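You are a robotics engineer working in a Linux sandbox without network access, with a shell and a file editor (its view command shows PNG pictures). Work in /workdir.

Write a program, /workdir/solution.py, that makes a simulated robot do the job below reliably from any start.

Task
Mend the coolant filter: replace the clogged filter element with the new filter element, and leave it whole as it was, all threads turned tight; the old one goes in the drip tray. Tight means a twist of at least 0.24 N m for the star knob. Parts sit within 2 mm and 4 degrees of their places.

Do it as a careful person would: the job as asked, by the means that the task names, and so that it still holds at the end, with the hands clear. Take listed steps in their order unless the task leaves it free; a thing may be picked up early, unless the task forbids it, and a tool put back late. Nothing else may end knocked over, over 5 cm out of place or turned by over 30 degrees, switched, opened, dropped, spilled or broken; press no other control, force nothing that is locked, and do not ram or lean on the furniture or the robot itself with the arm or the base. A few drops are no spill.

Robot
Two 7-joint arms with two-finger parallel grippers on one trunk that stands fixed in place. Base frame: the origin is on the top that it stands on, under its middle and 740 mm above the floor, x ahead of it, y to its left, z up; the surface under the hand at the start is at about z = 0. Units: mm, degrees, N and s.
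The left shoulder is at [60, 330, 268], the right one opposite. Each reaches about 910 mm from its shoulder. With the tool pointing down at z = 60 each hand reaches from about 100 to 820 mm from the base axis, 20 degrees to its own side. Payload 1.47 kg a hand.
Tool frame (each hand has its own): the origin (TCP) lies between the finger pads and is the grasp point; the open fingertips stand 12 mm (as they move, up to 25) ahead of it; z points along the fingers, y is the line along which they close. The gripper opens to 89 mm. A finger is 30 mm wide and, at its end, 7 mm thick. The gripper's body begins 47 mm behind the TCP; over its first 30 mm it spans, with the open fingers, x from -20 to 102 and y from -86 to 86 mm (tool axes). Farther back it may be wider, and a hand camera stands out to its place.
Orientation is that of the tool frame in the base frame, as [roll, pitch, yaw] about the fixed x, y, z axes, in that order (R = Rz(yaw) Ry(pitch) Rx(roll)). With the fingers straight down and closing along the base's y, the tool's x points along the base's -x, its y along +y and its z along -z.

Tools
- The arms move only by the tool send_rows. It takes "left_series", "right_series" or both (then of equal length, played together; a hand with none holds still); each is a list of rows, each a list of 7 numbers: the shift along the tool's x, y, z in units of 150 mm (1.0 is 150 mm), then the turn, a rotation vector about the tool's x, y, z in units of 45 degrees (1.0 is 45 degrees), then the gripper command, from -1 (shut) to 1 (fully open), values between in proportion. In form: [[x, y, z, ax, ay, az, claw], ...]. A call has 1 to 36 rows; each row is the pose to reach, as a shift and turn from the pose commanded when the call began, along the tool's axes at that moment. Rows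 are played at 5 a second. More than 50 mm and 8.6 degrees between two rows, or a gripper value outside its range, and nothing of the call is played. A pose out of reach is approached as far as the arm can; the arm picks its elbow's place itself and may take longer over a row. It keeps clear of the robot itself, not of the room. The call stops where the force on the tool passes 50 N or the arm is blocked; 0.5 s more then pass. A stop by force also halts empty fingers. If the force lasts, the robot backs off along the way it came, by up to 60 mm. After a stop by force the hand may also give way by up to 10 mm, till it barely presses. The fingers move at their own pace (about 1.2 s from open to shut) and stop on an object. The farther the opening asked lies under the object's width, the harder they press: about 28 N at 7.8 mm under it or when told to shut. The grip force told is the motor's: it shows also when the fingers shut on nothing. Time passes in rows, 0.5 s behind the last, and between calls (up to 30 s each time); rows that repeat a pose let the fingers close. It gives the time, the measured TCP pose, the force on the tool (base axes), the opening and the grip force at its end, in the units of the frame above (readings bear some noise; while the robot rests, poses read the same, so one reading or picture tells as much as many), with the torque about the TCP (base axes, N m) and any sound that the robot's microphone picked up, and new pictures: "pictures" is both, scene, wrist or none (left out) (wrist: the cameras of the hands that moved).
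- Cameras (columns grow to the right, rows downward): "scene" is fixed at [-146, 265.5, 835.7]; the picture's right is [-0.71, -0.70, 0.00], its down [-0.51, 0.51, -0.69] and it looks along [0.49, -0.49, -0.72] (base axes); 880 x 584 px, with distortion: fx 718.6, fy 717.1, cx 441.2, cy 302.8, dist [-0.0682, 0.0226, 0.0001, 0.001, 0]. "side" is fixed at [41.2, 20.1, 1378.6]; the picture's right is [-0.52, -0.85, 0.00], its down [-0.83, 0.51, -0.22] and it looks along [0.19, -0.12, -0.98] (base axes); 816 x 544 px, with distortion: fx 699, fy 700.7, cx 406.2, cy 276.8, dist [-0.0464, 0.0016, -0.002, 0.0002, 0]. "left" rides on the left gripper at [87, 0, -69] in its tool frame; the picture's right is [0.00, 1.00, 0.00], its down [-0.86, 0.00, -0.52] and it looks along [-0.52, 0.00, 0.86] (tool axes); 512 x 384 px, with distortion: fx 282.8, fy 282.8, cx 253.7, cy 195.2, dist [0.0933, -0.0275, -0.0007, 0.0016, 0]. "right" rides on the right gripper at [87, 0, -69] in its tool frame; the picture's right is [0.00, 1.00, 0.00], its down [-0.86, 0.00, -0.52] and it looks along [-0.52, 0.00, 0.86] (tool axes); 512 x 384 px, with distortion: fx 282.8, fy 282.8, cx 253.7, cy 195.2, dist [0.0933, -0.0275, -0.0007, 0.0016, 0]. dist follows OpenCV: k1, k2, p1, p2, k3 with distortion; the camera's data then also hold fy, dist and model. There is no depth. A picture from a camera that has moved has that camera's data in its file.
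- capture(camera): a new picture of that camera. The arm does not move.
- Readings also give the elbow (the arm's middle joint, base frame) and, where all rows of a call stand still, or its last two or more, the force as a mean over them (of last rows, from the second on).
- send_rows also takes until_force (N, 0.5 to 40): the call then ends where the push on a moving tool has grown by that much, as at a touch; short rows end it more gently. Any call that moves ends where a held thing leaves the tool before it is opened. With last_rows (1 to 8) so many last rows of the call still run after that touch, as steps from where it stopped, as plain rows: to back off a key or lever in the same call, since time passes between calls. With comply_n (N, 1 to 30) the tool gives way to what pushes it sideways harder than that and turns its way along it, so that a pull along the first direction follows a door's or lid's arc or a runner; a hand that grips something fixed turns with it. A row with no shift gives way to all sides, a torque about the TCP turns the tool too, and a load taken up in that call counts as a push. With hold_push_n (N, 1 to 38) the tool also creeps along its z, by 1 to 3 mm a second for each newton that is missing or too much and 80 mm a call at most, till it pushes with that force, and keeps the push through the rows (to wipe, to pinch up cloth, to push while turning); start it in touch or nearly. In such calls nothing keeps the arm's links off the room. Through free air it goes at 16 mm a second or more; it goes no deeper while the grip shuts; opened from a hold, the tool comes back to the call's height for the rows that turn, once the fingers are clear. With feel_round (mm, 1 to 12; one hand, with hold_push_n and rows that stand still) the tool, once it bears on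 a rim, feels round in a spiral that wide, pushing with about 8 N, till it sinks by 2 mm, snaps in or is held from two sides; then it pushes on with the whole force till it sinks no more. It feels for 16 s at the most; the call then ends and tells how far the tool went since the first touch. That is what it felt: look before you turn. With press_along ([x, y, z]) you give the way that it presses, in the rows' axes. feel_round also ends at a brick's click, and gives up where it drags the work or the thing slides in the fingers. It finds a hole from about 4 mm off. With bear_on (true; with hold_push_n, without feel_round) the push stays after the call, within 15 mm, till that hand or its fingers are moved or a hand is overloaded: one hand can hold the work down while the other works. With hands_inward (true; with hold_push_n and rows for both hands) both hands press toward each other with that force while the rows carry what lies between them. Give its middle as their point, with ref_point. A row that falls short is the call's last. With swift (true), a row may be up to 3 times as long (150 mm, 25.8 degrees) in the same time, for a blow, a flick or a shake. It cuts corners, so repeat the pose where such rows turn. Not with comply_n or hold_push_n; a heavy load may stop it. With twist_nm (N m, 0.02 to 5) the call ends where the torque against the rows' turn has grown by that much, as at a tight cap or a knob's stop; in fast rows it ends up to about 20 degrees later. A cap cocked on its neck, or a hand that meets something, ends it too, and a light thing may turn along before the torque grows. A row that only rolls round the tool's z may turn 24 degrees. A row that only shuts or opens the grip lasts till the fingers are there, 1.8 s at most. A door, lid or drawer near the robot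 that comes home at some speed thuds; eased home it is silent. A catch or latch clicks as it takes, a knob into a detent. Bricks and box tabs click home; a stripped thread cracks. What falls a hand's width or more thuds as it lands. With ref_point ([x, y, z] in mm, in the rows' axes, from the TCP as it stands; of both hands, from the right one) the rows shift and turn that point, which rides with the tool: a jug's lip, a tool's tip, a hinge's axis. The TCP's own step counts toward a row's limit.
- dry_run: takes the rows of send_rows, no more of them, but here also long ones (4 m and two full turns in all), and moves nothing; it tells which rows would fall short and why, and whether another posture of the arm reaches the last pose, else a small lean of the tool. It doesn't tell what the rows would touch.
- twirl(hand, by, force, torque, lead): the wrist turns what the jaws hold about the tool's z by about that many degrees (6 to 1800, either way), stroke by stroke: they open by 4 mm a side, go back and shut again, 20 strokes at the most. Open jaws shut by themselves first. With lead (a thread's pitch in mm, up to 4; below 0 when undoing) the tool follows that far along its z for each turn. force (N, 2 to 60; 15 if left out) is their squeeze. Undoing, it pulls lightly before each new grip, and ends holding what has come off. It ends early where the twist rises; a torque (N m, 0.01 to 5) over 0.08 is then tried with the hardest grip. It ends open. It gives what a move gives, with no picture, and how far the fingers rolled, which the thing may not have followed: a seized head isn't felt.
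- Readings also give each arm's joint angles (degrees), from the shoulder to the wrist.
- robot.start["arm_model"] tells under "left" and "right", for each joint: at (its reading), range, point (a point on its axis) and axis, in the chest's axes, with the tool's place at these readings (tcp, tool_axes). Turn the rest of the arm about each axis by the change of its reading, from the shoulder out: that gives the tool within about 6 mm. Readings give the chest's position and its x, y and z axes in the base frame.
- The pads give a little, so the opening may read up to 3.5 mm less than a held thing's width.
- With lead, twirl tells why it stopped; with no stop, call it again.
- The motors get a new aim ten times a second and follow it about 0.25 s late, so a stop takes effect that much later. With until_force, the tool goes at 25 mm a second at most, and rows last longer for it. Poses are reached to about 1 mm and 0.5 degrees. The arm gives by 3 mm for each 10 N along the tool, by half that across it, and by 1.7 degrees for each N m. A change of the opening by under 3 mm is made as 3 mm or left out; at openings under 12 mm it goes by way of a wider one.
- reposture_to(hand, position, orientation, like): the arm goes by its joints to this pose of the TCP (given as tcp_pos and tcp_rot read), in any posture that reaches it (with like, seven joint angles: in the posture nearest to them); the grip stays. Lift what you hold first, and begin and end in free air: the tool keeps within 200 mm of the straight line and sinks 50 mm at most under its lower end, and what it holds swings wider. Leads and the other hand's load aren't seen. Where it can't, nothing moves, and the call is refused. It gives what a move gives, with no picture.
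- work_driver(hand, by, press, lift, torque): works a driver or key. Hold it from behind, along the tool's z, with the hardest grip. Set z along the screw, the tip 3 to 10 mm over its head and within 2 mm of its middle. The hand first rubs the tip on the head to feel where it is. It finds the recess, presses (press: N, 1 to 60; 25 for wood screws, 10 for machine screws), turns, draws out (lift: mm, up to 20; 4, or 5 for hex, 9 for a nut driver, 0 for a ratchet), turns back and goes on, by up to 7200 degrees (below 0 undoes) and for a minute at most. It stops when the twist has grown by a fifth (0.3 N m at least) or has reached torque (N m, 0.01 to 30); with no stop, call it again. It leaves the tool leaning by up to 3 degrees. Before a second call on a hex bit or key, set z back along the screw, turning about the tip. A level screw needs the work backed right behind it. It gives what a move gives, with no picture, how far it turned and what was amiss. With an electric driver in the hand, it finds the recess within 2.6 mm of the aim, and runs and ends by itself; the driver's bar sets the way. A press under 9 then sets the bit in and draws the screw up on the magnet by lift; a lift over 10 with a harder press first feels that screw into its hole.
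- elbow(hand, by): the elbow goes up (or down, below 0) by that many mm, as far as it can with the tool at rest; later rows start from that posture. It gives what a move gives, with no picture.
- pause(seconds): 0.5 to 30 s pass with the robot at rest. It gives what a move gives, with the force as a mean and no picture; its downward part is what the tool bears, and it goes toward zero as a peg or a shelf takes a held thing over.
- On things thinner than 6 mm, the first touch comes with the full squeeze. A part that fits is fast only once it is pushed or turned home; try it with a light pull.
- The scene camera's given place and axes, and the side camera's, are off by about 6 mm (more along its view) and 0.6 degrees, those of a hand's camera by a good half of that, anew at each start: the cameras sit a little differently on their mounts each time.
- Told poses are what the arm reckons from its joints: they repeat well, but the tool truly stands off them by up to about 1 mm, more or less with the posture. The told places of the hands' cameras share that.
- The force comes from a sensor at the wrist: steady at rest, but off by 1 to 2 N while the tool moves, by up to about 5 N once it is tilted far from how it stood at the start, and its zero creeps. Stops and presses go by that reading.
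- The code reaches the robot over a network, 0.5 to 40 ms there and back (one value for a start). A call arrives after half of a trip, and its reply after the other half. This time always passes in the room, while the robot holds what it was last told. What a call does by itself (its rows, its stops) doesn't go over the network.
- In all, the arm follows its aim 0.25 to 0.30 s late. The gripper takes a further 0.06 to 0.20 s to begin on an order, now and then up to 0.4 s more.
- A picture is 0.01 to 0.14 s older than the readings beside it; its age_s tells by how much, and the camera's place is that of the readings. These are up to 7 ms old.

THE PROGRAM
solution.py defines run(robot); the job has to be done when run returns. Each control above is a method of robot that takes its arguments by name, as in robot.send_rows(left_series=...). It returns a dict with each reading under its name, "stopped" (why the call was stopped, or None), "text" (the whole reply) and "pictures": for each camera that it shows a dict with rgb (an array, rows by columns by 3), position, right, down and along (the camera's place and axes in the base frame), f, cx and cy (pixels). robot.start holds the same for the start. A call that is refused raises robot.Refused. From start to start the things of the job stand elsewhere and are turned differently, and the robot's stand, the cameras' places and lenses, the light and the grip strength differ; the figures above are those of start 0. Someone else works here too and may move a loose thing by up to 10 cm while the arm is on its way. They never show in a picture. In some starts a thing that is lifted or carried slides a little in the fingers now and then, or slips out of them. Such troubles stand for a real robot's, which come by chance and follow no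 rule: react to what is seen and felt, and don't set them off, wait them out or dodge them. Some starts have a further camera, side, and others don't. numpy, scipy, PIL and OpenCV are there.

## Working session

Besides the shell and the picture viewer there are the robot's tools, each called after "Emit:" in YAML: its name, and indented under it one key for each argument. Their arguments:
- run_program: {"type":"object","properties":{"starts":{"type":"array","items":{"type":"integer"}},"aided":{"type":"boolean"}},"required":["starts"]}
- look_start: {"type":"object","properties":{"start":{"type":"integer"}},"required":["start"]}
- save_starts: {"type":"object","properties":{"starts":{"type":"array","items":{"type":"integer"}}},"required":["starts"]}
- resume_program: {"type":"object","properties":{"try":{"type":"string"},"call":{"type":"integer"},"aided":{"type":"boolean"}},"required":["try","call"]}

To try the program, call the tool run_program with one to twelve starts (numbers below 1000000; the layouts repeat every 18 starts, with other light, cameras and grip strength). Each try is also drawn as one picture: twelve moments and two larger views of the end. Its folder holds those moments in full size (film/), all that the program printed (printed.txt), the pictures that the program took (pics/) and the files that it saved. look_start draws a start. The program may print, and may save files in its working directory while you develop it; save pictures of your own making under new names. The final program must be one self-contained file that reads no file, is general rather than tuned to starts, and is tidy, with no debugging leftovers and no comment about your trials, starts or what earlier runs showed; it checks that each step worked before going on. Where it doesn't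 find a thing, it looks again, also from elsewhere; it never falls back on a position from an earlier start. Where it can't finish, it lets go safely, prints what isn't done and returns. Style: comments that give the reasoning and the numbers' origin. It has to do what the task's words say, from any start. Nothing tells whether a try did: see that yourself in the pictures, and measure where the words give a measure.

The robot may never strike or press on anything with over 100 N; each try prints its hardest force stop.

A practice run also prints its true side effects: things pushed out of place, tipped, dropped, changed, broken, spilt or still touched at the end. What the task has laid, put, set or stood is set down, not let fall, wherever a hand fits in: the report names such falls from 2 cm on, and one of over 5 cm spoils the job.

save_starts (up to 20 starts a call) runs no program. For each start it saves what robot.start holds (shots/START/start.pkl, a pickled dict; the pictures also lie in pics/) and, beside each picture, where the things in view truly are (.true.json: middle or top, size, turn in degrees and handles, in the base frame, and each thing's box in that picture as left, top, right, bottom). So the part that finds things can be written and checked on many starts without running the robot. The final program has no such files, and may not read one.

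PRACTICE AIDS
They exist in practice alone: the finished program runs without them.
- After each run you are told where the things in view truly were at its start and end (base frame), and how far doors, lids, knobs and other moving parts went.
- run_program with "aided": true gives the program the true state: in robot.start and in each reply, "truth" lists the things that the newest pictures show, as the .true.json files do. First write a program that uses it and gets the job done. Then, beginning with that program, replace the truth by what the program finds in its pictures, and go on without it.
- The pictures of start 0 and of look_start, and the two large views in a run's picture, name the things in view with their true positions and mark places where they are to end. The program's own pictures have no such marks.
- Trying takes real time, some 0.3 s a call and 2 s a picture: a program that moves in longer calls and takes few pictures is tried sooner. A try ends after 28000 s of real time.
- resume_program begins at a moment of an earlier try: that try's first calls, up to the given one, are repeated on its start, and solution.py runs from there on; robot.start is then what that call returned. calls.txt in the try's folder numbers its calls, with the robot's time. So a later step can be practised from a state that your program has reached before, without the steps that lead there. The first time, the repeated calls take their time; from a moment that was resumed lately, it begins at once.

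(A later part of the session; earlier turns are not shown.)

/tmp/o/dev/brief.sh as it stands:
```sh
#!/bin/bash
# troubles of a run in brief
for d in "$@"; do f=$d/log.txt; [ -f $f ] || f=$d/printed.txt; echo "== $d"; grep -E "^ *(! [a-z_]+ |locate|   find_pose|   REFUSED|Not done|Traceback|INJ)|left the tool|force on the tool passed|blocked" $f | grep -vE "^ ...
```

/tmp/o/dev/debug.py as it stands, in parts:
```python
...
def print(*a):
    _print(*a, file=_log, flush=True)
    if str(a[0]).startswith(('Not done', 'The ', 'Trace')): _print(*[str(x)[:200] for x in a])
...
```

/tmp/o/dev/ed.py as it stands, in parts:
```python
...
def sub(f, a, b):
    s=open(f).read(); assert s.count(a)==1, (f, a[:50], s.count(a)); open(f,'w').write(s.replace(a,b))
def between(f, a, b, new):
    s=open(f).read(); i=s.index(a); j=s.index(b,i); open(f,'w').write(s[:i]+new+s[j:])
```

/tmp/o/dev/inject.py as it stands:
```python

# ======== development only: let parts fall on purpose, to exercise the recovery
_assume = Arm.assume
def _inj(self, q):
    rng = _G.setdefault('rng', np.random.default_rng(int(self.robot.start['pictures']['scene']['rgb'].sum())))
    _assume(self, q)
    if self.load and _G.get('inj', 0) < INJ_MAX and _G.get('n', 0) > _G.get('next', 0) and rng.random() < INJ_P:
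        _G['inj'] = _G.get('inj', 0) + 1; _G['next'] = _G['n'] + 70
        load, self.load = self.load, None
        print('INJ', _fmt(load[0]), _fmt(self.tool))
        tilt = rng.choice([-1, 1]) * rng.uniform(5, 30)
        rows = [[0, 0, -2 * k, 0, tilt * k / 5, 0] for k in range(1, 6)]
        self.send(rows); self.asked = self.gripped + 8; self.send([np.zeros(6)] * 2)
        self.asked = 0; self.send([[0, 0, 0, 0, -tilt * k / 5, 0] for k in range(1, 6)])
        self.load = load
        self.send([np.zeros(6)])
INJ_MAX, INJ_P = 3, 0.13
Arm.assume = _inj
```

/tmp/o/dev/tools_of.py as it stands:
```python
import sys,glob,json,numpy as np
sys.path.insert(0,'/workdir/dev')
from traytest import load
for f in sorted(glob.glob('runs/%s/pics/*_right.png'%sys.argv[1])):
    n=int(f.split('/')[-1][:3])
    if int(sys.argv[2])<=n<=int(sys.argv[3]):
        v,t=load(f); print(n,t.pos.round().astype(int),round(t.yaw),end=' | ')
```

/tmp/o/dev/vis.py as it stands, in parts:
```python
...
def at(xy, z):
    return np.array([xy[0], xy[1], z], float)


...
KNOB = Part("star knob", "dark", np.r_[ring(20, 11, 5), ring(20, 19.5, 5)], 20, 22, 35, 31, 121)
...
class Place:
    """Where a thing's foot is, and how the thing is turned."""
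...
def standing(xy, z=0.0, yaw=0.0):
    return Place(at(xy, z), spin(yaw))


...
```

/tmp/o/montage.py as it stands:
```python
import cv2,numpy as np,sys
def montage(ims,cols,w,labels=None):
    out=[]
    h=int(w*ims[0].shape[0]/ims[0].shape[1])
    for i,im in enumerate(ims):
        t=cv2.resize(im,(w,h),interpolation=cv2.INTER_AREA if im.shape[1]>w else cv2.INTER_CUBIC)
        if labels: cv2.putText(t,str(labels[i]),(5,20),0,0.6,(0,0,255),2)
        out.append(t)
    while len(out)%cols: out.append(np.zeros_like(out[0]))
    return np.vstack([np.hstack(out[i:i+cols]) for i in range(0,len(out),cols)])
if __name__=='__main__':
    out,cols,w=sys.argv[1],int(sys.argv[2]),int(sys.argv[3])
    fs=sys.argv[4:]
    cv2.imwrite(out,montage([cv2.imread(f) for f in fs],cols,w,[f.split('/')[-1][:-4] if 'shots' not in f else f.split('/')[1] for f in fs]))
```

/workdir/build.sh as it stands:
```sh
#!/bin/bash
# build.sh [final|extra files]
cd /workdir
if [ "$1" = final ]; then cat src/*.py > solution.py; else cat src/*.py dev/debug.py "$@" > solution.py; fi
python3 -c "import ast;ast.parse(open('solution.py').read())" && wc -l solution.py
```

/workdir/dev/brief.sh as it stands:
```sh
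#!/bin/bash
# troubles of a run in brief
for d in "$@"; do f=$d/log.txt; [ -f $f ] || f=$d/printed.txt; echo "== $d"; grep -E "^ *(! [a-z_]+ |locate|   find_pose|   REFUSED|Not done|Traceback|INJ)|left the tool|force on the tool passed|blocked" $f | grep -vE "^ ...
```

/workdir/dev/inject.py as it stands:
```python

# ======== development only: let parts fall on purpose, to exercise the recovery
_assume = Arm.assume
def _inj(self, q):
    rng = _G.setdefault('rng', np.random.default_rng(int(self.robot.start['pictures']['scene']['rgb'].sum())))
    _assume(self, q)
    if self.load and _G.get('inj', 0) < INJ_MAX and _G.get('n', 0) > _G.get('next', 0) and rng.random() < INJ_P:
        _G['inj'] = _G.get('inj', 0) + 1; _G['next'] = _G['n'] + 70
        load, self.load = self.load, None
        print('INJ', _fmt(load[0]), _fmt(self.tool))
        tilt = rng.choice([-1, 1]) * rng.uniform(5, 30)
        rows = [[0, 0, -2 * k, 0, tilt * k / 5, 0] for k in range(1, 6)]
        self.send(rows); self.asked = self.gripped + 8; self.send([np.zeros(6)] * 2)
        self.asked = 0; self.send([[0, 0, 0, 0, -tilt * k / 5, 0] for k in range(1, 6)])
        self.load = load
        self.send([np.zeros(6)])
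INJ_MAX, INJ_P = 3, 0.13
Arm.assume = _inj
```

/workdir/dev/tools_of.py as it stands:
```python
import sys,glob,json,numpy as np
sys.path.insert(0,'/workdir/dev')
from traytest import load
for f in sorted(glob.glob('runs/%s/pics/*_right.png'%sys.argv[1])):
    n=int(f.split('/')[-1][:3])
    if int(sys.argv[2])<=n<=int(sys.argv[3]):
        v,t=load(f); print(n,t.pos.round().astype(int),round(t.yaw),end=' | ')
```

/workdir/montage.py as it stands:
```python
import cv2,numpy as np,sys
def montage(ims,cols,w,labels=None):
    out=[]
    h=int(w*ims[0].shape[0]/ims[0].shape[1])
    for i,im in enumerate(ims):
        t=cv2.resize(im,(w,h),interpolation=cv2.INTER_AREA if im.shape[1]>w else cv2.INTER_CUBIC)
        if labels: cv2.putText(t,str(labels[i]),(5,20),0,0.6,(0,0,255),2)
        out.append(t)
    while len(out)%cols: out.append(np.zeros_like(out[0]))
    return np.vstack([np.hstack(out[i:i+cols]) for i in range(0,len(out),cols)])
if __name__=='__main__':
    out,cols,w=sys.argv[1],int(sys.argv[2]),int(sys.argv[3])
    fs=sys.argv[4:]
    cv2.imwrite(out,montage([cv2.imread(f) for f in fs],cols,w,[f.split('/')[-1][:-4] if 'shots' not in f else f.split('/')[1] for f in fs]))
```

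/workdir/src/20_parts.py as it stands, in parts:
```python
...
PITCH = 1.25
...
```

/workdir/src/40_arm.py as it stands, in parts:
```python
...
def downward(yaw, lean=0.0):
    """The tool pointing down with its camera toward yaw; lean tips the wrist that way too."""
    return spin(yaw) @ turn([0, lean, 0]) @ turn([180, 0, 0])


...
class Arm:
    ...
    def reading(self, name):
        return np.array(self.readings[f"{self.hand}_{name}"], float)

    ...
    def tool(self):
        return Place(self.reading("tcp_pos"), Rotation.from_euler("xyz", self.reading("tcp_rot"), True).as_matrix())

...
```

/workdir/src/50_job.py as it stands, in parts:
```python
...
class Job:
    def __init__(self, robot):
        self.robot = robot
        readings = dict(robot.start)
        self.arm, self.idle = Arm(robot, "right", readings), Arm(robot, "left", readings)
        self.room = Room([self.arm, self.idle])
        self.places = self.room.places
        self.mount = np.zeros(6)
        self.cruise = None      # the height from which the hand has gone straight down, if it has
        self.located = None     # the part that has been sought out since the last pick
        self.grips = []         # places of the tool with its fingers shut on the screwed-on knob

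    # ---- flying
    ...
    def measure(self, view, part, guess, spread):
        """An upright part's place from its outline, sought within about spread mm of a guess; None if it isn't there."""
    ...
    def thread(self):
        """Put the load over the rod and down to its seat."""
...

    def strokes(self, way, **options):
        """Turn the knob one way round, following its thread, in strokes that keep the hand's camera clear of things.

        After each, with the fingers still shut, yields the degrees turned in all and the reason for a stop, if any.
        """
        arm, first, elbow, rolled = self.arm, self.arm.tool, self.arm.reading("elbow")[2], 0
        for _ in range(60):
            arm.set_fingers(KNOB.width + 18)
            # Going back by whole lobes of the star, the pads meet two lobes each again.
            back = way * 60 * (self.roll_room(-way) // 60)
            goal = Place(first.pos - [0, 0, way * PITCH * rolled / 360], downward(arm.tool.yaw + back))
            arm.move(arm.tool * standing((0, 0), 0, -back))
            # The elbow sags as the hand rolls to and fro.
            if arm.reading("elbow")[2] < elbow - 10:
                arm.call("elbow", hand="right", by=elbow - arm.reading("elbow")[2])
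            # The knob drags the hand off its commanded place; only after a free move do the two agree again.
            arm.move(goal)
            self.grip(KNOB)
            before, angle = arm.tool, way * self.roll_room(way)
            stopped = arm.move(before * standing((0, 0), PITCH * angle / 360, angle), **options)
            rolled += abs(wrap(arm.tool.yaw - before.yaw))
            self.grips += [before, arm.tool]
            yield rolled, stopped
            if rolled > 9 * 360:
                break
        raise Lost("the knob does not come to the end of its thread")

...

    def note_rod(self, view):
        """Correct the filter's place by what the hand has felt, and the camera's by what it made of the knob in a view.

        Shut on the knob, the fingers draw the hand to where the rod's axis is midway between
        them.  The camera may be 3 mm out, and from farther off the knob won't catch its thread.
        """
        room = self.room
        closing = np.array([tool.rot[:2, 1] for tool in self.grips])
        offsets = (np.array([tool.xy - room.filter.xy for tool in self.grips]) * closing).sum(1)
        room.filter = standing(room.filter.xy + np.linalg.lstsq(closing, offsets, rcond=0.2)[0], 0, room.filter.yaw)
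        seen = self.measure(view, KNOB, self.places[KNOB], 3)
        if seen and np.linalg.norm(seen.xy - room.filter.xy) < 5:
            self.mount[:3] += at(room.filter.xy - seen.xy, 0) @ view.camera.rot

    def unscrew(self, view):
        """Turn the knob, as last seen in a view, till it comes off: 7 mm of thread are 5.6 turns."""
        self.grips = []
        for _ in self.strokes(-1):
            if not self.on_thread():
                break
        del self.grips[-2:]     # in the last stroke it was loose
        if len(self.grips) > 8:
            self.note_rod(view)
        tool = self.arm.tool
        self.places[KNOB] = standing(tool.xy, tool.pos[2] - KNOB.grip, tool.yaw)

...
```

```bash
cd /workdir; sed -n 100,120p runs/072_start3156/log.txt | cut -c1-170; for s in 3156 3175 3232 3251; do echo; echo $s; grep -A25 "> discard" runs/072_start$s/log.txt | grep -m1 let_go; python3 dev/tools_of.py 072_start$s 19 30; done
```

```text
   lastlook OLD match 0.73 shift [-2.5  0.9]
 reach_for OLD =  P(179.5 -59.6 36.0 y0 t0.0) q[  0 -52  69 158  56  62   5] lean -0
> discard call 217
     carry t406 [ 255. -103.] dq 26 del 116 dp 2 foot 35
     carry t409 [ 318. -163.] dq 5 del 15 dp 1 foot 101
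     carry t412 [ 362. -237.] dq 4 del 10 dp 0 foot 97
     carry t415 [ 383. -315.] dq 5 del 9 dp 1 foot 47
     carry t418 [ 379. -392.] dq 5 del 7 dp 1 foot 47
 bring_over ([ 378.4 -392.4    4. ]) (0) (0 10 -10 20) 43 = P(378.8 -392.6 64.4 y-20 t0.5)  q[-12 -17   1 156   0  40   8]
  #230 send_rows t423 P(379.2 -393.2 65.6 y-20 t0.5) op 41.9 F [0.3 0.3 0.8] stopped in row 9 TOUCH  
 lower P(378.8 -392.6 64.4 y-20 t0.5) = 1.19 
 let_go = P(378.9 -392.7 5.3 y-40 t0.5) 
 > locate OLD call 233
  seen_on_rod (  ) OLD = False None
   find_pose 1 4 views [ 358.2 -381.9] (0.79 P(358.3 -384.8 4.6 y8 t0.0)) 
 locate OLD = None P(358.3 -384.8 4.6 y8 t0.0) mid [ 358.3 -384.8   32.6] az 8 TRUE 
Fitting the new element
> pick NEW call 259
   lastlook NEW match 0.81 shift [-0.5  0.4]
 reach_for NEW =  P(147.5 -182.1 0.0 y-0 t0.0) q[ 34 -45  26 180  32  53  29] lean 10
> thread call 268

3156
 let_go = P(378.9 -392.7 5.3 y-40 t0.5) 
19 [185 -52 215] -64 | 24 [183 -61 173] 60 | 
3175
 let_go = P(478.4 -114.0 3.9 y-80 t0.2) 
20 [224 139 215] -59 | 25 [231 137 173] 60 | 
3232
 let_go = P(769.4 -333.5 4.1 y60 t0.6) 
19 [ 339 -230  216] -25 | 21 [ 340 -229  215] -111 | 26 [ 343 -234  173] -15 | 
3251
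 let_go = P(381.9 -461.4 4.3 y19 t0.3) 
19 [205 -51 215] -67 | 24 [ 182 -110  173] 60 | 
```

```bash
cd /workdir; cat > dev/traypics.py <<'E'
# montage of the wrist picture taken right after the old element was let go in the tray
import sys,glob,re,json,numpy as np
sys.path.insert(0,'/workdir')
from PIL import Image,ImageDraw
out,runs=sys.argv[1],sys.argv[2:]
ims=[]
for r in runs:
    calls=open(r+'/calls.txt').read().split('\n')
    fs=sorted(glob.glob(r+'/pics/*_right.png'))[1:]
    best=[]
    for f in fs:
        a=np.asarray(Image.open(f).convert('RGB')).astype(float)
        y=((a[...,1]-a[...,2])/(a[...,1]+a[...,2]+14)>0.33)&(a[...,0]>a[...,1])
        best.append(y.mean())
    idx=[i for i,b in enumerate(best) if b>0.55*max(best)]
    im=Image.open(fs[idx[-1]]).convert('RGB'); ImageDraw.Draw(im).text((4,4),r.split('/')[-1]+' '+fs[idx[-1]][-13:],fill=(255,0,255)); ims.append(im.resize((384,288)))
c=min(4,len(ims)); W=Image.new('RGB',(384*c,288*((len(ims)+c-1)//c)))
for i,im in enumerate(ims): W.paste(im,(384*(i%c),288*(i//c)))
W.save(out)
E
python3 dev/traypics.py v/tray072.png runs/072_start3156 runs/072_start3175 runs/072_start3232 runs/072_start3251; ls runs/072_start3156/pics/*_right.png | sed 's/.*\///' | tr '\n' ' '; python3 dev/tools_of.py 072_start3156 24 45
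```

```text
000_right.png 004_right.png 007_right.png 009_right.png 012_right.png 014_right.png 017_right.png 019_right.png 024_right.png 164_right.png 173_right.png 191_right.png 201_right.png 217_right.png 226_right.png 242_right.png 250_right.png 267_right.png 272_right.png 275_right.png 277_right.png 279_right.png 282_right.png 284_right.png 288_right.png 290_right.png 294_right.png 296_right.png 299_right.png 300_right.png 303_right.png 305_right.png 323_right.png 327_right.png 329_right.png 350_right.png 353_right.png 355_right.png 375_right.png 379_right.png 381_right.png 403_right.png 406_right.png 408_right.png 571_right.png 24 [183 -61 173] 60 | 
```

View /workdir/v/tray072.png

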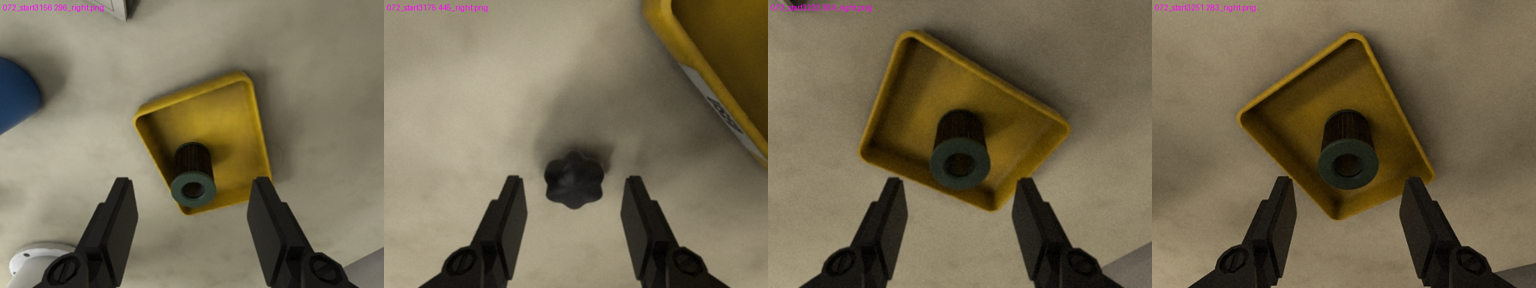

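```bash
cd /workdir; ls runs/072_start3175/pics/*_right.png | sed 's/.*\///;s/_right.png//' | tr '\n' ' '; sed -n 262,280p runs/072_start3156/calls.txt | cut -c1-150; python3 dev/tools_of.py 072_start3175 280 330; python3 dev/tools_of.py 072_start3156 260 280
```

```text
000 005 007 010 012 015 017 020 025 193 205 223 234 252 261 276 287 313 319 322 324 349 352 354 379 382 384 407 412 414 438 443 445 609 262 474.8 s send_rows
263 476.9 s send_rows
264 477.7 s send_rows
265 478.5 s send_rows
266 480.2 s send_rows
267 482.1 s send_rows
268 483.2 s send_rows
269 484.7 s send_rows
270 485.5 s reposture_to
271 487.7 s send_rows
272 488.5 s reposture_to
273 490.0 s send_rows
274 490.8 s reposture_to
275 492.0 s send_rows
276 499.7 s send_rows
277 500.9 s send_rows
278 508.1 s send_rows
279 509.5 s send_rows
280 512.0 s send_rows
287 [233 137 120] 60 | 313 [ 479 -115  108] -20 | 319 [ 479 -115  108] -20 | 322 [221 -69 151] 40 | 324 [222 -71  85] 40 | 267 [ 380 -392  108] -20 | 272 [ 380 -392  109] -20 | 275 [182 -60 215] 21 | 277 [182 -61 215] 111 | 279 [182 -60 215] -164 | 
```

```bash
cd /workdir; python3 montage.py v/m.png 3 512 runs/072_start3156/pics/267_right.png runs/072_start3156/pics/272_right.png runs/072_start3175/pics/319_right.png; sed -n 226,236p runs/072_start3156/calls.txt
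```

```text
226 417.0 s send_rows
227 417.8 s reposture_to
228 418.6 s send_rows
229 421.0 s send_rows
230 423.4 s send_rows
231 424.8 s send_rows
232 426.1 s send_rows
233 426.9 s send_rows
234 427.8 s send_rows
235 429.8 s reposture_to
236 430.5 s send_rows
```

View /workdir/v/m.png

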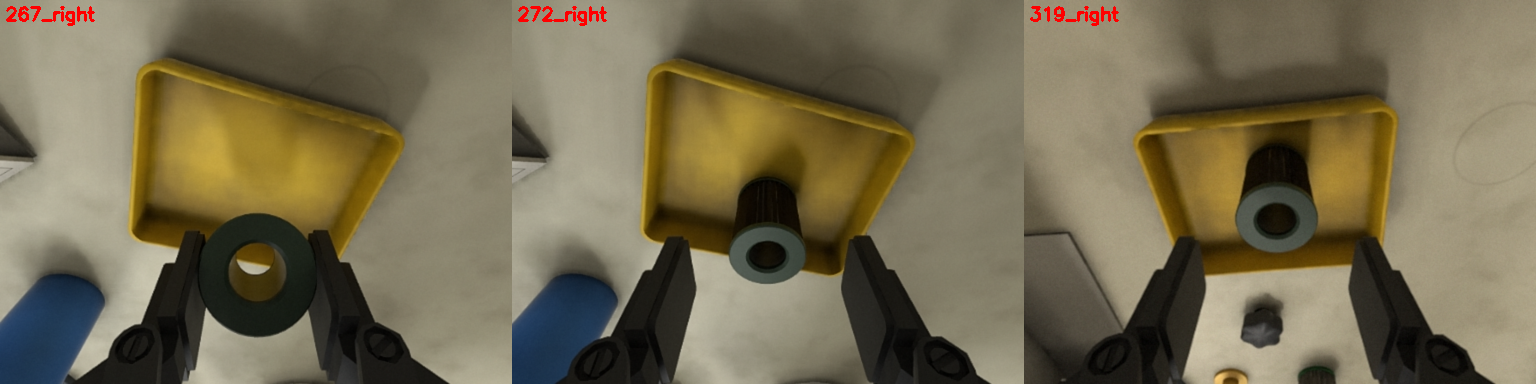

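```bash
cd /workdir; cp -r src old/src_v7a; python3 - <<'E'
exec(open('dev/ed.py').read())
sub(J,'''    def strokes(self, way, **options):''','''    def felt_axis(self):
        """Where the rod stands: shut on the knob, the fingers draw the hand to where it is midway between them."""
        xy = self.room.filter.xy
        closing = np.array([tool.rot[:2, 1] for tool in self.grips])
        offsets = (np.array([tool.xy - xy for tool in self.grips]) * closing).sum(1)
        return xy + np.linalg.lstsq(closing, offsets, rcond=0.2)[0]

    def strokes(self, way, **options):''')
sub(J,'''self.arm.reading("elbow")[2], 0
''','''self.arm.reading("elbow")[2], 0
        self.grips = []
''')
sub(J,'''            goal = Place(first.pos - [0, 0, way * PITCH * rolled / 360], downward(arm.tool.yaw + back))
''','''            # Gripped 2 mm off its axis, the knob would bear 15 N from the side and might bind.
            axis = self.felt_axis() if self.grips else first.xy
            goal = Place(at(axis, first.pos[2] - way * PITCH * rolled / 360), downward(arm.tool.yaw + back))
''')
between(J,'''    def note_rod(self, view):''','''        seen = self.measure(view, KNOB, self.places[KNOB], 3)''','''    def note_rod(self, view):
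        """Correct the filter's place by what the hand has felt, and the camera's by what it made of the knob in a view.

        The camera may be 3 mm out, and from farther off the knob won't catch its thread.
        """
        room = self.room
        room.filter = standing(self.felt_axis(), 0, room.filter.yaw)
''')
sub(J,'''        self.grips = []
        for _ in self.strokes(-1):''','''        for _ in self.strokes(-1):''')
E
grep -n -A14 "def note_rod" src/50_job.py; cat dev/ed.py
```

```text
602:    def note_rod(self, view):
603-        """Correct the filter's place by what the hand has felt, and the camera's by what it made of the knob in a view.
604-
605-        The camera may be 3 mm out, and from farther off the knob won't catch its thread.
606-        """
607-        room = self.room
608-        room.filter = standing(self.felt_axis(), 0, room.filter.yaw)
609-        seen = self.measure(view, KNOB, self.places[KNOB], 3)
610-        if seen and np.linalg.norm(seen.xy - room.filter.xy) < 5:
611-            self.mount[:3] += at(room.filter.xy - seen.xy, 0) @ view.camera.rot
612-
613-    def unscrew(self, view):
614-        """Turn the knob, as last seen in a view, till it comes off: 7 mm of thread are 5.6 turns."""
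615-        for _ in self.strokes(-1):
616-            if not self.on_thread():
V,A,J,PT='src/30_vision.py','src/40_arm.py','src/50_job.py','src/20_parts.py'
def sub(f, a, b):
    s=open(f).read(); assert s.count(a)==1, (f, a[:50], s.count(a)); open(f,'w').write(s.replace(a,b))
def between(f, a, b, new):
    s=open(f).read(); i=s.index(a); j=s.index(b,i); open(f,'w').write(s[:i]+new+s[j:])
```

```bash
cd /workdir; ./build.sh dev/inject.py; python3 -c "print([(n,n%18) for n in (3194,4010,4027,4044,4065,4070,4090,4105)])"
```

```text
1754 solution.py
[(3194, 8), (4010, 14), (4027, 13), (4044, 12), (4065, 15), (4070, 2), (4090, 4), (4105, 1)]
```

Emit:
run_program:
  starts: [3194,4010,4027,4044,4065,4070,4090,4105]

```text
start 3194: the program ran to its end; ended at 2019 s after 1190 calls; force stops 0; side effects: none; picture: runs/073_start3194/film.png
truly, at the start (base frame, mm): new filter element middle [290.0, -309.0, 28.0], turned -116.0 degrees; filter housing middle [347.0, -233.0, 71.0], turned -45.0 degrees; sealing collar middle [347.0, -233.0, 116.0], turned -45.0 degrees; star knob middle [347.0, -233.0, 132.0], turned -45.0 degrees; tray top [524.0, -274.0, 4.0], turned -67.0 degrees; leaflet middle [576.0, 0.0, 133.0], turned -48.0 degrees; drip tray middle [524.0, -274.0, 15.0], turned -67.0 degrees
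truly, at the end (base frame, mm): new filter element middle [347.0, -233.0, 64.0], turned 5.0 degrees; filter housing middle [346.0, -233.0, 71.0], turned -138.0 degrees; sealing collar middle [347.0, -233.0, 117.0], turned -41.0 degrees; star knob middle [347.0, -233.0, 132.0], turned -147.0 degrees; clogged filter element middle [529.0, -275.0, 32.0], turned 85.0 degrees; tray top [527.0, -274.0, 4.0], turned -69.0 degrees; drip tray middle [527.0, -274.0, 15.0], turned -69.0 degrees; leaflet middle [576.0, 0.0, 133.0], turned -48.0 degrees

start 4010: the program ran to its end; ended at 1840 s after 1178 calls; force stops 0; side effects: none; picture: runs/073_start4010/film.png
truly, at the start (base frame, mm): new filter element middle [132.0, -69.0, 28.0], turned 150.0 degrees; filter housing middle [80.0, 190.0, 71.0], turned -90.0 degrees; star knob middle [80.0, 190.0, 132.0], turned -90.0 degrees; tray top [270.0, -286.0, 4.0], turned -69.0 degrees; leaflet middle [314.0, 316.0, 133.0], turned -87.0 degrees; drip tray middle [270.0, -286.0, 15.0], turned -69.0 degrees
truly, at the end (base frame, mm): new filter element middle [80.0, 190.0, 64.0], turned 51.0 degrees; filter housing middle [80.0, 190.0, 71.0], turned -5.0 degrees; star knob middle [80.0, 190.0, 132.0], turned -59.0 degrees; clogged filter element middle [269.0, -278.0, 32.0], turned 129.0 degrees; tray top [270.0, -286.0, 4.0], turned -69.0 degrees; leaflet middle [316.0, 316.0, 133.0], turned -86.0 degrees

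start 4027: the program ran to its end; ended at 818 s after 427 calls; force stops 0; side effects: none; picture: runs/073_start4027/film.png
truly, at the start (base frame, mm): new filter element middle [222.0, 52.0, 28.0], turned 164.0 degrees; filter housing middle [130.0, 140.0, 71.0], turned -90.0 degrees; sealing collar middle [130.0, 140.0, 116.0], turned -90.0 degrees; star knob middle [130.0, 140.0, 132.0], turned -90.0 degrees; tray top [170.0, -114.0, 4.0], turned 116.0 degrees; leaflet middle [502.0, 93.0, 133.0], turned -88.0 degrees; drip tray middle [170.0, -114.0, 15.0], turned 116.0 degrees
truly, at the end (base frame, mm): new filter element middle [222.0, 52.0, 28.0], turned 164.0 degrees; pressure plate middle [317.0, -59.0, 89.0], turned -113.0 degrees; filter housing middle [311.0, -69.0, 41.0], turned -110.0 degrees; sealing collar middle [271.0, 12.0, 11.0], turned -24.0 degrees; star knob middle [306.0, 238.0, 11.0], turned 177.0 degrees; clogged filter element middle [130.0, 140.0, 64.0], turned -90.0 degrees; tray top [170.0, -114.0, 4.0], turned 116.0 degrees
Not done: taking the pressure plate off and all that follows it, because the pressure plate is nowhere to be seen.

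start 4044: the program ran to its end; ended at 1478 s after 885 calls; force stops 0; side effects: pressed on wally+ with the arm or base; picture: runs/073_start4044/film.png
truly, at the start (base frame, mm): new filter element middle [236.0, -122.0, 28.0], turned -60.0 degrees; filter housing middle [230.0, 40.0, 71.0], turned -90.0 degrees; sealing collar middle [230.0, 40.0, 116.0], turned -90.0 degrees; star knob middle [230.0, 40.0, 132.0], turned -90.0 degrees; tray top [549.0, -333.0, 4.0], turned -119.0 degrees; leaflet middle [483.0, 60.0, 133.0], turned -85.0 degrees
truly, at the end (base frame, mm): new filter element middle [230.0, 40.0, 64.0], turned -39.0 degrees; filter housing middle [230.0, 40.0, 71.0], turned -101.0 degrees; star knob middle [230.0, 40.0, 132.0], turned 73.0 degrees; tray top [549.0, -333.0, 4.0], turned -119.0 degrees; leaflet middle [483.0, 60.0, 133.0], turned -85.0 degrees

start 4065: the program ran to its end; ended at 1057 s after 601 calls; force stops 0; side effects: none; picture: runs/073_start4065/film.png
truly, at the start (base frame, mm): new filter element middle [200.0, -134.0, 28.0], turned -22.0 degrees; filter housing middle [180.0, -10.0, 71.0], turned -90.0 degrees; sealing collar middle [180.0, -10.0, 116.0], turned -90.0 degrees; star knob middle [180.0, -10.0, 132.0], turned -90.0 degrees; tray top [472.0, -241.0, 4.0], turned -136.0 degrees; leaflet middle [491.0, 124.0, 133.0], turned -86.0 degrees; drip tray middle [472.0, -241.0, 15.0], turned -136.0 degrees
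truly, at the end (base frame, mm): new filter element middle [180.0, -10.0, 64.0], turned -22.0 degrees; filter housing middle [180.0, -10.0, 71.0], turned -79.0 degrees; sealing collar middle [180.0, -10.0, 117.0], turned 169.0 degrees; star knob middle [180.0, -10.0, 132.0], turned -46.0 degrees; tray top [472.0, -241.0, 4.0], turned -136.0 degrees; leaflet middle [491.0, 124.0, 133.0], turned -86.0 degrees; drip tray middle [472.0, -241.0, 15.0], turned -136.0 degrees

start 4070: the program ran to its end; ended at 1283 s after 729 calls; force stops 0; side effects: none; picture: runs/073_start4070/film.png
truly, at the start (base frame, mm): new filter element middle [366.0, 119.0, 28.0], turned -142.0 degrees; filter housing middle [230.0, 140.0, 71.0], turned -90.0 degrees; sealing collar middle [230.0, 140.0, 116.0], turned -90.0 degrees; star knob middle [230.0, 140.0, 132.0], turned -90.0 degrees; tray top [446.0, -247.0, 4.0], turned -102.0 degrees; drip tray middle [446.0, -247.0, 15.0], turned -102.0 degrees; leaflet middle [549.0, 215.0, 133.0], turned -91.0 degrees
truly, at the end (base frame, mm): new filter element middle [230.0, 140.0, 64.0], turned -122.0 degrees; filter housing middle [230.0, 140.0, 71.0], turned -81.0 degrees; sealing collar middle [231.0, 140.0, 117.0], turned 102.0 degrees; star knob middle [230.0, 140.0, 132.0], turned 31.0 degrees; clogged filter element middle [444.0, -250.0, 32.0], turned -28.0 degrees; tray top [446.0, -247.0, 4.0], turned -102.0 degrees; leaflet middle [549.0, 215.0, 133.0], turned -91.0 degrees

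start 4090: the program ran to its end; ended at 1398 s after 820 calls; force stops 0; side effects: none; picture: runs/073_start4090/film.png
truly, at the start (base frame, mm): new filter element middle [337.0, 109.0, 28.0], turned -145.0 degrees; filter housing middle [180.0, 190.0, 71.0], turned -90.0 degrees; sealing collar middle [180.0, 190.0, 116.0], turned -90.0 degrees; star knob middle [180.0, 190.0, 132.0], turned -90.0 degrees; tray top [444.0, -237.0, 4.0], turned -93.0 degrees; leaflet middle [516.0, 246.0, 133.0], turned -86.0 degrees; drip tray middle [444.0, -237.0, 15.0], turned -93.0 degrees
truly, at the end (base frame, mm): new filter element middle [180.0, 190.0, 64.0], turned 170.0 degrees; filter housing middle [180.0, 190.0, 71.0], turned -141.0 degrees; sealing collar middle [180.0, 190.0, 117.0], turned -163.0 degrees; star knob middle [180.0, 190.0, 132.0], turned 70.0 degrees; clogged filter element middle [442.0, -243.0, 32.0], turned -70.0 degrees; tray top [444.0, -237.0, 4.0], turned -93.0 degrees; leaflet middle [516.0, 246.0, 133.0], turned -86.0 degrees

start 4105: the program ran to its end; ended at 1231 s after 712 calls; force stops 0; side effects: none; picture: runs/073_start4105/film.png
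truly, at the start (base frame, mm): new filter element middle [152.0, 147.0, 28.0], turned 66.0 degrees; filter housing middle [230.0, 140.0, 71.0], turned -90.0 degrees; sealing collar middle [230.0, 140.0, 116.0], turned -90.0 degrees; star knob middle [230.0, 140.0, 132.0], turned -90.0 degrees; tray top [457.0, -249.0, 4.0], turned -90.0 degrees; leaflet middle [475.0, 221.0, 133.0], turned -81.0 degrees; drip tray middle [457.0, -249.0, 15.0], turned -90.0 degrees
truly, at the end (base frame, mm): new filter element middle [230.0, 140.0, 64.0], turned -23.0 degrees; filter housing middle [230.0, 140.0, 71.0], turned -71.0 degrees; star knob middle [230.0, 140.0, 132.0], turned 89.0 degrees; clogged filter element middle [462.0, -250.0, 32.0], turned -90.0 degrees; tray top [457.0, -249.0, 4.0], turned -90.0 degrees; leaflet middle [475.0, 221.0, 133.0], turned -81.0 degrees
```

```bash
cd /workdir; N=22 W=150 dev/brief.sh runs/073_start4027 runs/073_start4044; cat runs/073_start4044/printed.txt | tail -5; for d in runs/073_*; do echo $d $(grep -E "^ROD" $d/log.txt | cut -c1-60) $(grep "  stroke" $d/log.txt | sed 's/.*F \[//;s/\].*//' | python3 -c "
import sys,numpy as np
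a=np.array([[float(x) for x in l.split()] for l in sys.stdin]); h=np.hypot(a[:,0],a[:,1]); print(len(h),'first',h[0].round(1),'median',np.median(h).round(1),'max',h[1:].max().round(1))"); done
```

```text
== runs/073_start4027
INJ KNOB P(291.0 154.2 65.7 y62 t0.3)
 ! bring_over Lost the star knob slipped out
! park Lost the star knob slipped out
   find_pose 1 4 views [302.6 236.5] (0.85 P(305.5 237.1 21.8 y-175 t0.0)) 
locate KNOB = None P(305.5 237.1 21.8 y-175 t0.0) mid [305.5 237.1  10.9] az 5 TRUE 
 ! bring_over Lost the sealing collar slipped out
! park Lost the sealing collar slipped out
   find_pose 2 4 views [268.9  10.4] (0.80 P(268.9 6.5 10.6 y77 t89.8)) 
locate COLLAR = None P(268.9 6.5 10.6 y77 t89.8) mid [269.9  10.9  10.6] az 77 TRUE 
INJ PLATE P(319.9 -52.3 179.2 y59 t0.1)
 ! bring_over Lost the pressure plate slipped out
! park Lost the pressure plate slipped out
! locate Trouble the pressure plate is nowhere to be seen
! locate Trouble the pressure plate is nowhere to be seen
! locate Trouble the pressure plate is nowhere to be seen
! locate Trouble the pressure plate is nowhere to be seen
! locate Trouble the pressure plate is nowhere to be seen
Not done: taking the pressure plate off and all that follows it, because the pressure plate is nowhere to be seen.
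== runs/073_start4044
INJ KNOB P(96.4 101.8 67.2 y80 t0.8)
 ! bring_over Lost the star knob slipped out
! park Lost the star knob slipped out
   find_pose 1 4 views [ 43.9 103. ] (0.72 P(33.2 94.7 17.5 y34 t90.0)) 
locate KNOB = None P(33.2 94.7 17.5 y34 t90.0) mid [ 42.2 100.8  17.5] az 34 TRUE 
INJ OLD P(388.4 -214.7 133.1 y-20 t2.9)
 ! bring_over Lost the clogged element slipped out
! discard Lost the clogged element slipped out
   find_pose 2 4 views [ 368.5 -230.5] (0.79 P(366.9 -229.8 -0.8 y-36 t0.0)) 
locate OLD = None P(366.4 -229.0 0.0 y-0 t0.0) mid [ 366.4 -229.    28. ] az 0 TRUE 
INJ NEW P(235.0 -164.5 87.4 y60 t0.2)
 ! bring_over Trouble the right arm was stopped on its way
! thread Trouble the right arm was stopped on its way
! locate Trouble the right arm was stopped on its way
! locate Trouble the right arm was stopped on its way
   find_pose 3 4 views [ 245.7 -149.3] (0.86 P(247.8 -146.4 -0.1 y11 t0.0)) 
locate NEW = None P(248.8 -145.3 0.0 y0 t0.0) mid [ 248.8 -145.3   28. ] az 0 TRUE 
 ! bring_over Lost the filter housing slipped out
! thread Lost the filter housing slipped out
   find_pose 4 4 views [ 340.2 -236.6] (0.89 P(335.6 -235.2 -1.2 y137 t0.0)) holes 0.70 0.15
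locate HOUSING = None P(336.5 -234.3 0.0 y-0 t0.0) mid [ 336.5 -234.3   41. ] az 0 TRUE 
! park Lost the star knob may not stand as it should
runs/073_start3194 ROD cal [ 348.6 -231.5] felt [ 346.9 -233.3] seen [ 348.5 -2 33 first 12.9 median 1.7 max 6.3
runs/073_start4010 ROD cal [ 78.6 190.6] felt [ 79.8 190. ] seen [ 78.7 191.1] 67 first 2.7 median 1.0 max 4.9
runs/073_start4027 ROD cal [129.2 138.9] felt [129.9 139.9] seen [129.4 139.3] 17 first 5.1 median 1.2 max 5.5
runs/073_start4044 ROD cal [227.8 40.5] felt [229.3 39.9] seen [227.8 40.3] 33 first 2.5 median 1.2 max 5.0
runs/073_start4065 ROD cal [180.1 -11.6] felt [180.1 -10. ] seen [180. -11.2] 33 first 6.5 median 1.1 max 3.9
runs/073_start4070 ROD cal [230.2 140.1] felt [230. 139.4] seen [229.5 140.3] 33 first 6.0 median 1.7 max 4.4
runs/073_start4090 ROD cal [178.7 190. ] felt [179.9 189.9] seen [178.9 190. ] 34 first 3.9 median 1.5 max 5.2
runs/073_start4105 ROD cal [232. 140.] felt [230. 140.] seen [231.6 140. ] bias 33 first 3.7 median 1.0 max 4.2
```

View /workdir/runs/073_start4044/film.png

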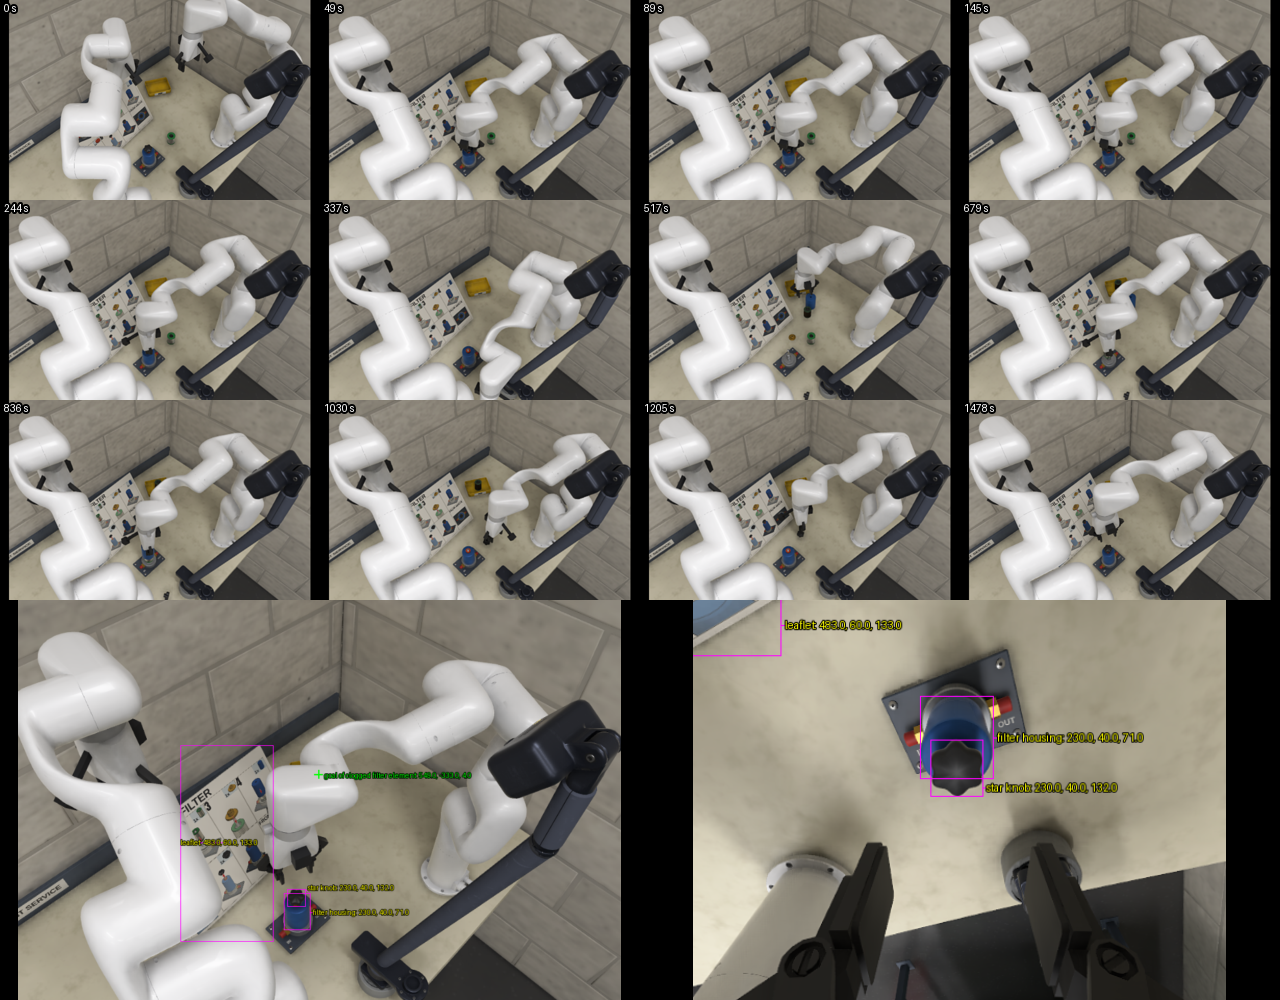

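```bash
cd /workdir; grep -n -B14 -A32 "INJ NEW" runs/073_start4044/log.txt | cut -c1-210
```

```text
136-     carry t564 [ 516. -345.] dq 0 del 0 dp 1 foot 41
137-     carry t566 [ 549. -350.] dq 5 del 5 dp 2 foot 47
138- bring_over ([ 548.9 -350.4    4. ]) (0) (0 10 -10 20) 43 = P(548.7 -350.1 63.9 y-60 t0.2)  q[ -2  13   0 122   0  45  58]
139-     carry t569 [ 547. -333.] dq 1 del 0 dp 2 foot 47
140- bring_over ([ 546.4 -333.7    4. ]) (0) (0 10 -10 20) 43 = P(546.3 -333.5 63.9 y-60 t0.2)  q[  0  12   0 123  -1  44  60]
141-  #327 send_rows t575 P(546.8 -333.4 63.6 y-60 t0.4) op 42.1 F [-0.3  0.1  0. ] stopped in row 11 TOUCH  
142- lower P(546.3 -333.5 63.9 y-60 t0.2) = -0.34 
143- let_go = P(547.0 -333.9 3.7 y-180 t0.2) 
144-Fitting the new element
145-> pick NEW call 330
146-   lastlook NEW match 0.78 shift [ 0.  -0.9]
147- reach_for NEW =  P(234.8 -123.7 0.0 y-0 t0.0) q[ 49 -19   1 168   0  31 -11] lean 0
148-> thread call 341
149-     carry t595 [ 235. -164.] dq 8 del 22 dp 0 foot 27
150:INJ NEW P(235.0 -164.5 87.4 y60 t0.2)
151- ! bring_over Trouble the right arm was stopped on its way
152-! thread Trouble the right arm was stopped on its way
153-  Trying again, because the right arm was stopped on its way.
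154-#345 send_rows t600 P(238.0 -163.2 99.9 y60 t14.5) op 61.9 F [ 0.1  0.2 -0.4]  ['hardest press of base, trunk or arm so far: 146 N'] 
155-> locate NEW call 345
156-! locate Trouble the right arm was stopped on its way
157-  Trying again, because the right arm was stopped on its way.
158-> locate NEW call 346
159-! locate Trouble the right arm was stopped on its way
160-  Trying again, because the right arm was stopped on its way.
161-> locate NEW call 347
162- #348 send_rows t604 P(240.6 -165.2 150.1 y60 t14.7) op 61.9 F [ 0.2  0.2 -0.3]  ['hardest press of base, trunk or arm so far: 146 N'] 
163- #349 reposture_to t606 P(228.0 40.8 215.0 y21 t0.3) op 61.9 F [-0.1  0.5  0.2]  ['hardest press of base, trunk or arm so far: 146 N'] 
164- #350 send_rows t607 P(229.3 40.3 214.9 y20 t0.2) op 61.9 F [ 0.3  0.1 -0.1]  ['hardest press of base, trunk or arm so far: 146 N'] 
165- #351 reposture_to t610 P(229.6 39.5 214.6 y111 t0.1) op 61.9 F [ 0.  -0.1 -0.6]  ['hardest press of base, trunk or arm so far: 146 N'] 
166- #352 send_rows t610 P(229.6 39.5 214.6 y110 t0.1) op 61.9 F [-0.2  0.3 -0.6]  ['hardest press of base, trunk or arm so far: 146 N'] 
167- #353 reposture_to t613 P(229.3 39.8 215.2 y-165 t0.1) op 61.9 F [-0.1  0.2 -0.4]  ['hardest press of base, trunk or arm so far: 146 N'] 
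168- #354 send_rows t614 P(229.3 39.8 215.2 y-165 t0.1) op 61.9 F [ 0.   0.1 -0.4]  ['hardest press of base, trunk or arm so far: 146 N'] 
169- seen_on_rod (  ) NEW = False None
170- #355 reposture_to t617 P(240.6 -165.0 300.2 y42 t0.1) op 61.9 F [ 0.4  0.2 -0.6]  ['hardest press of base, trunk or arm so far: 146 N'] 
171- #356 send_rows t618 P(240.7 -164.9 300.2 y42 t0.1) op 61.9 F [ 0.2  0.2 -0.4]  ['hardest press of base, trunk or arm so far: 146 N'] 
172- #357 reposture_to t621 P(240.6 -164.8 299.8 y162 t0.2) op 61.9 F [-0.1  0.1  0. ]  ['hardest press of base, trunk or arm so far: 146 N'] 
173- #358 send_rows t622 P(240.6 -164.8 299.8 y162 t0.2) op 61.9 F [-0.3  0.2 -0.1]  ['hardest press of base, trunk or arm so far: 146 N'] 
174- #359 reposture_to t627 P(241.0 -165.1 299.8 y-78 t0.1) op 61.9 F [-0.1  0.  -0.3]  ['hardest press of base, trunk or arm so far: 146 N'] 
175- #360 send_rows t628 P(241.0 -165.1 299.8 y-78 t0.1) op 61.9 F [-0.3  0.2 -0.3]  ['hardest press of base, trunk or arm so far: 146 N'] 
176- #361 reposture_to t629 P(249.5 -199.0 139.6 y-85 t0.1) op 61.9 F [ 0.   0.1 -0.3]  ['hardest press of base, trunk or arm so far: 146 N'] 
177- #362 send_rows t630 P(249.6 -198.9 139.6 y-86 t0.1) op 61.9 F [-0.5  0.1 -0.2]  ['hardest press of base, trunk or arm so far: 146 N'] 
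178- #363 reposture_to t632 P(295.6 -149.7 140.2 y-1 t0.1) op 61.9 F [-0.2 -0.2 -0.2]  ['hardest press of base, trunk or arm so far: 146 N'] 
179- #364 send_rows t633 P(295.6 -149.7 140.3 y-1 t0.1) op 61.9 F [-0.5  0.  -0.2]  ['hardest press of base, trunk or arm so far: 146 N'] 
180- #365 reposture_to t635 P(246.6 -99.4 140.2 y89 t0.1) op 61.9 F [-0.1  0.  -0.6]  ['hardest press of base, trunk or arm so far: 146 N'] 
181- #366 send_rows t636 P(246.5 -99.5 140.1 y89 t0.1) op 61.9 F [ 0.   0.  -0.7]  ['hardest press of base, trunk or arm so far: 146 N'] 
182- #367 reposture_to t638 P(196.0 -144.6 139.8 y174 t0.1) op 61.9 F [-0.1  0.1 -0.5]  ['hardest press of base, trunk or arm so far: 146 N'] 
```

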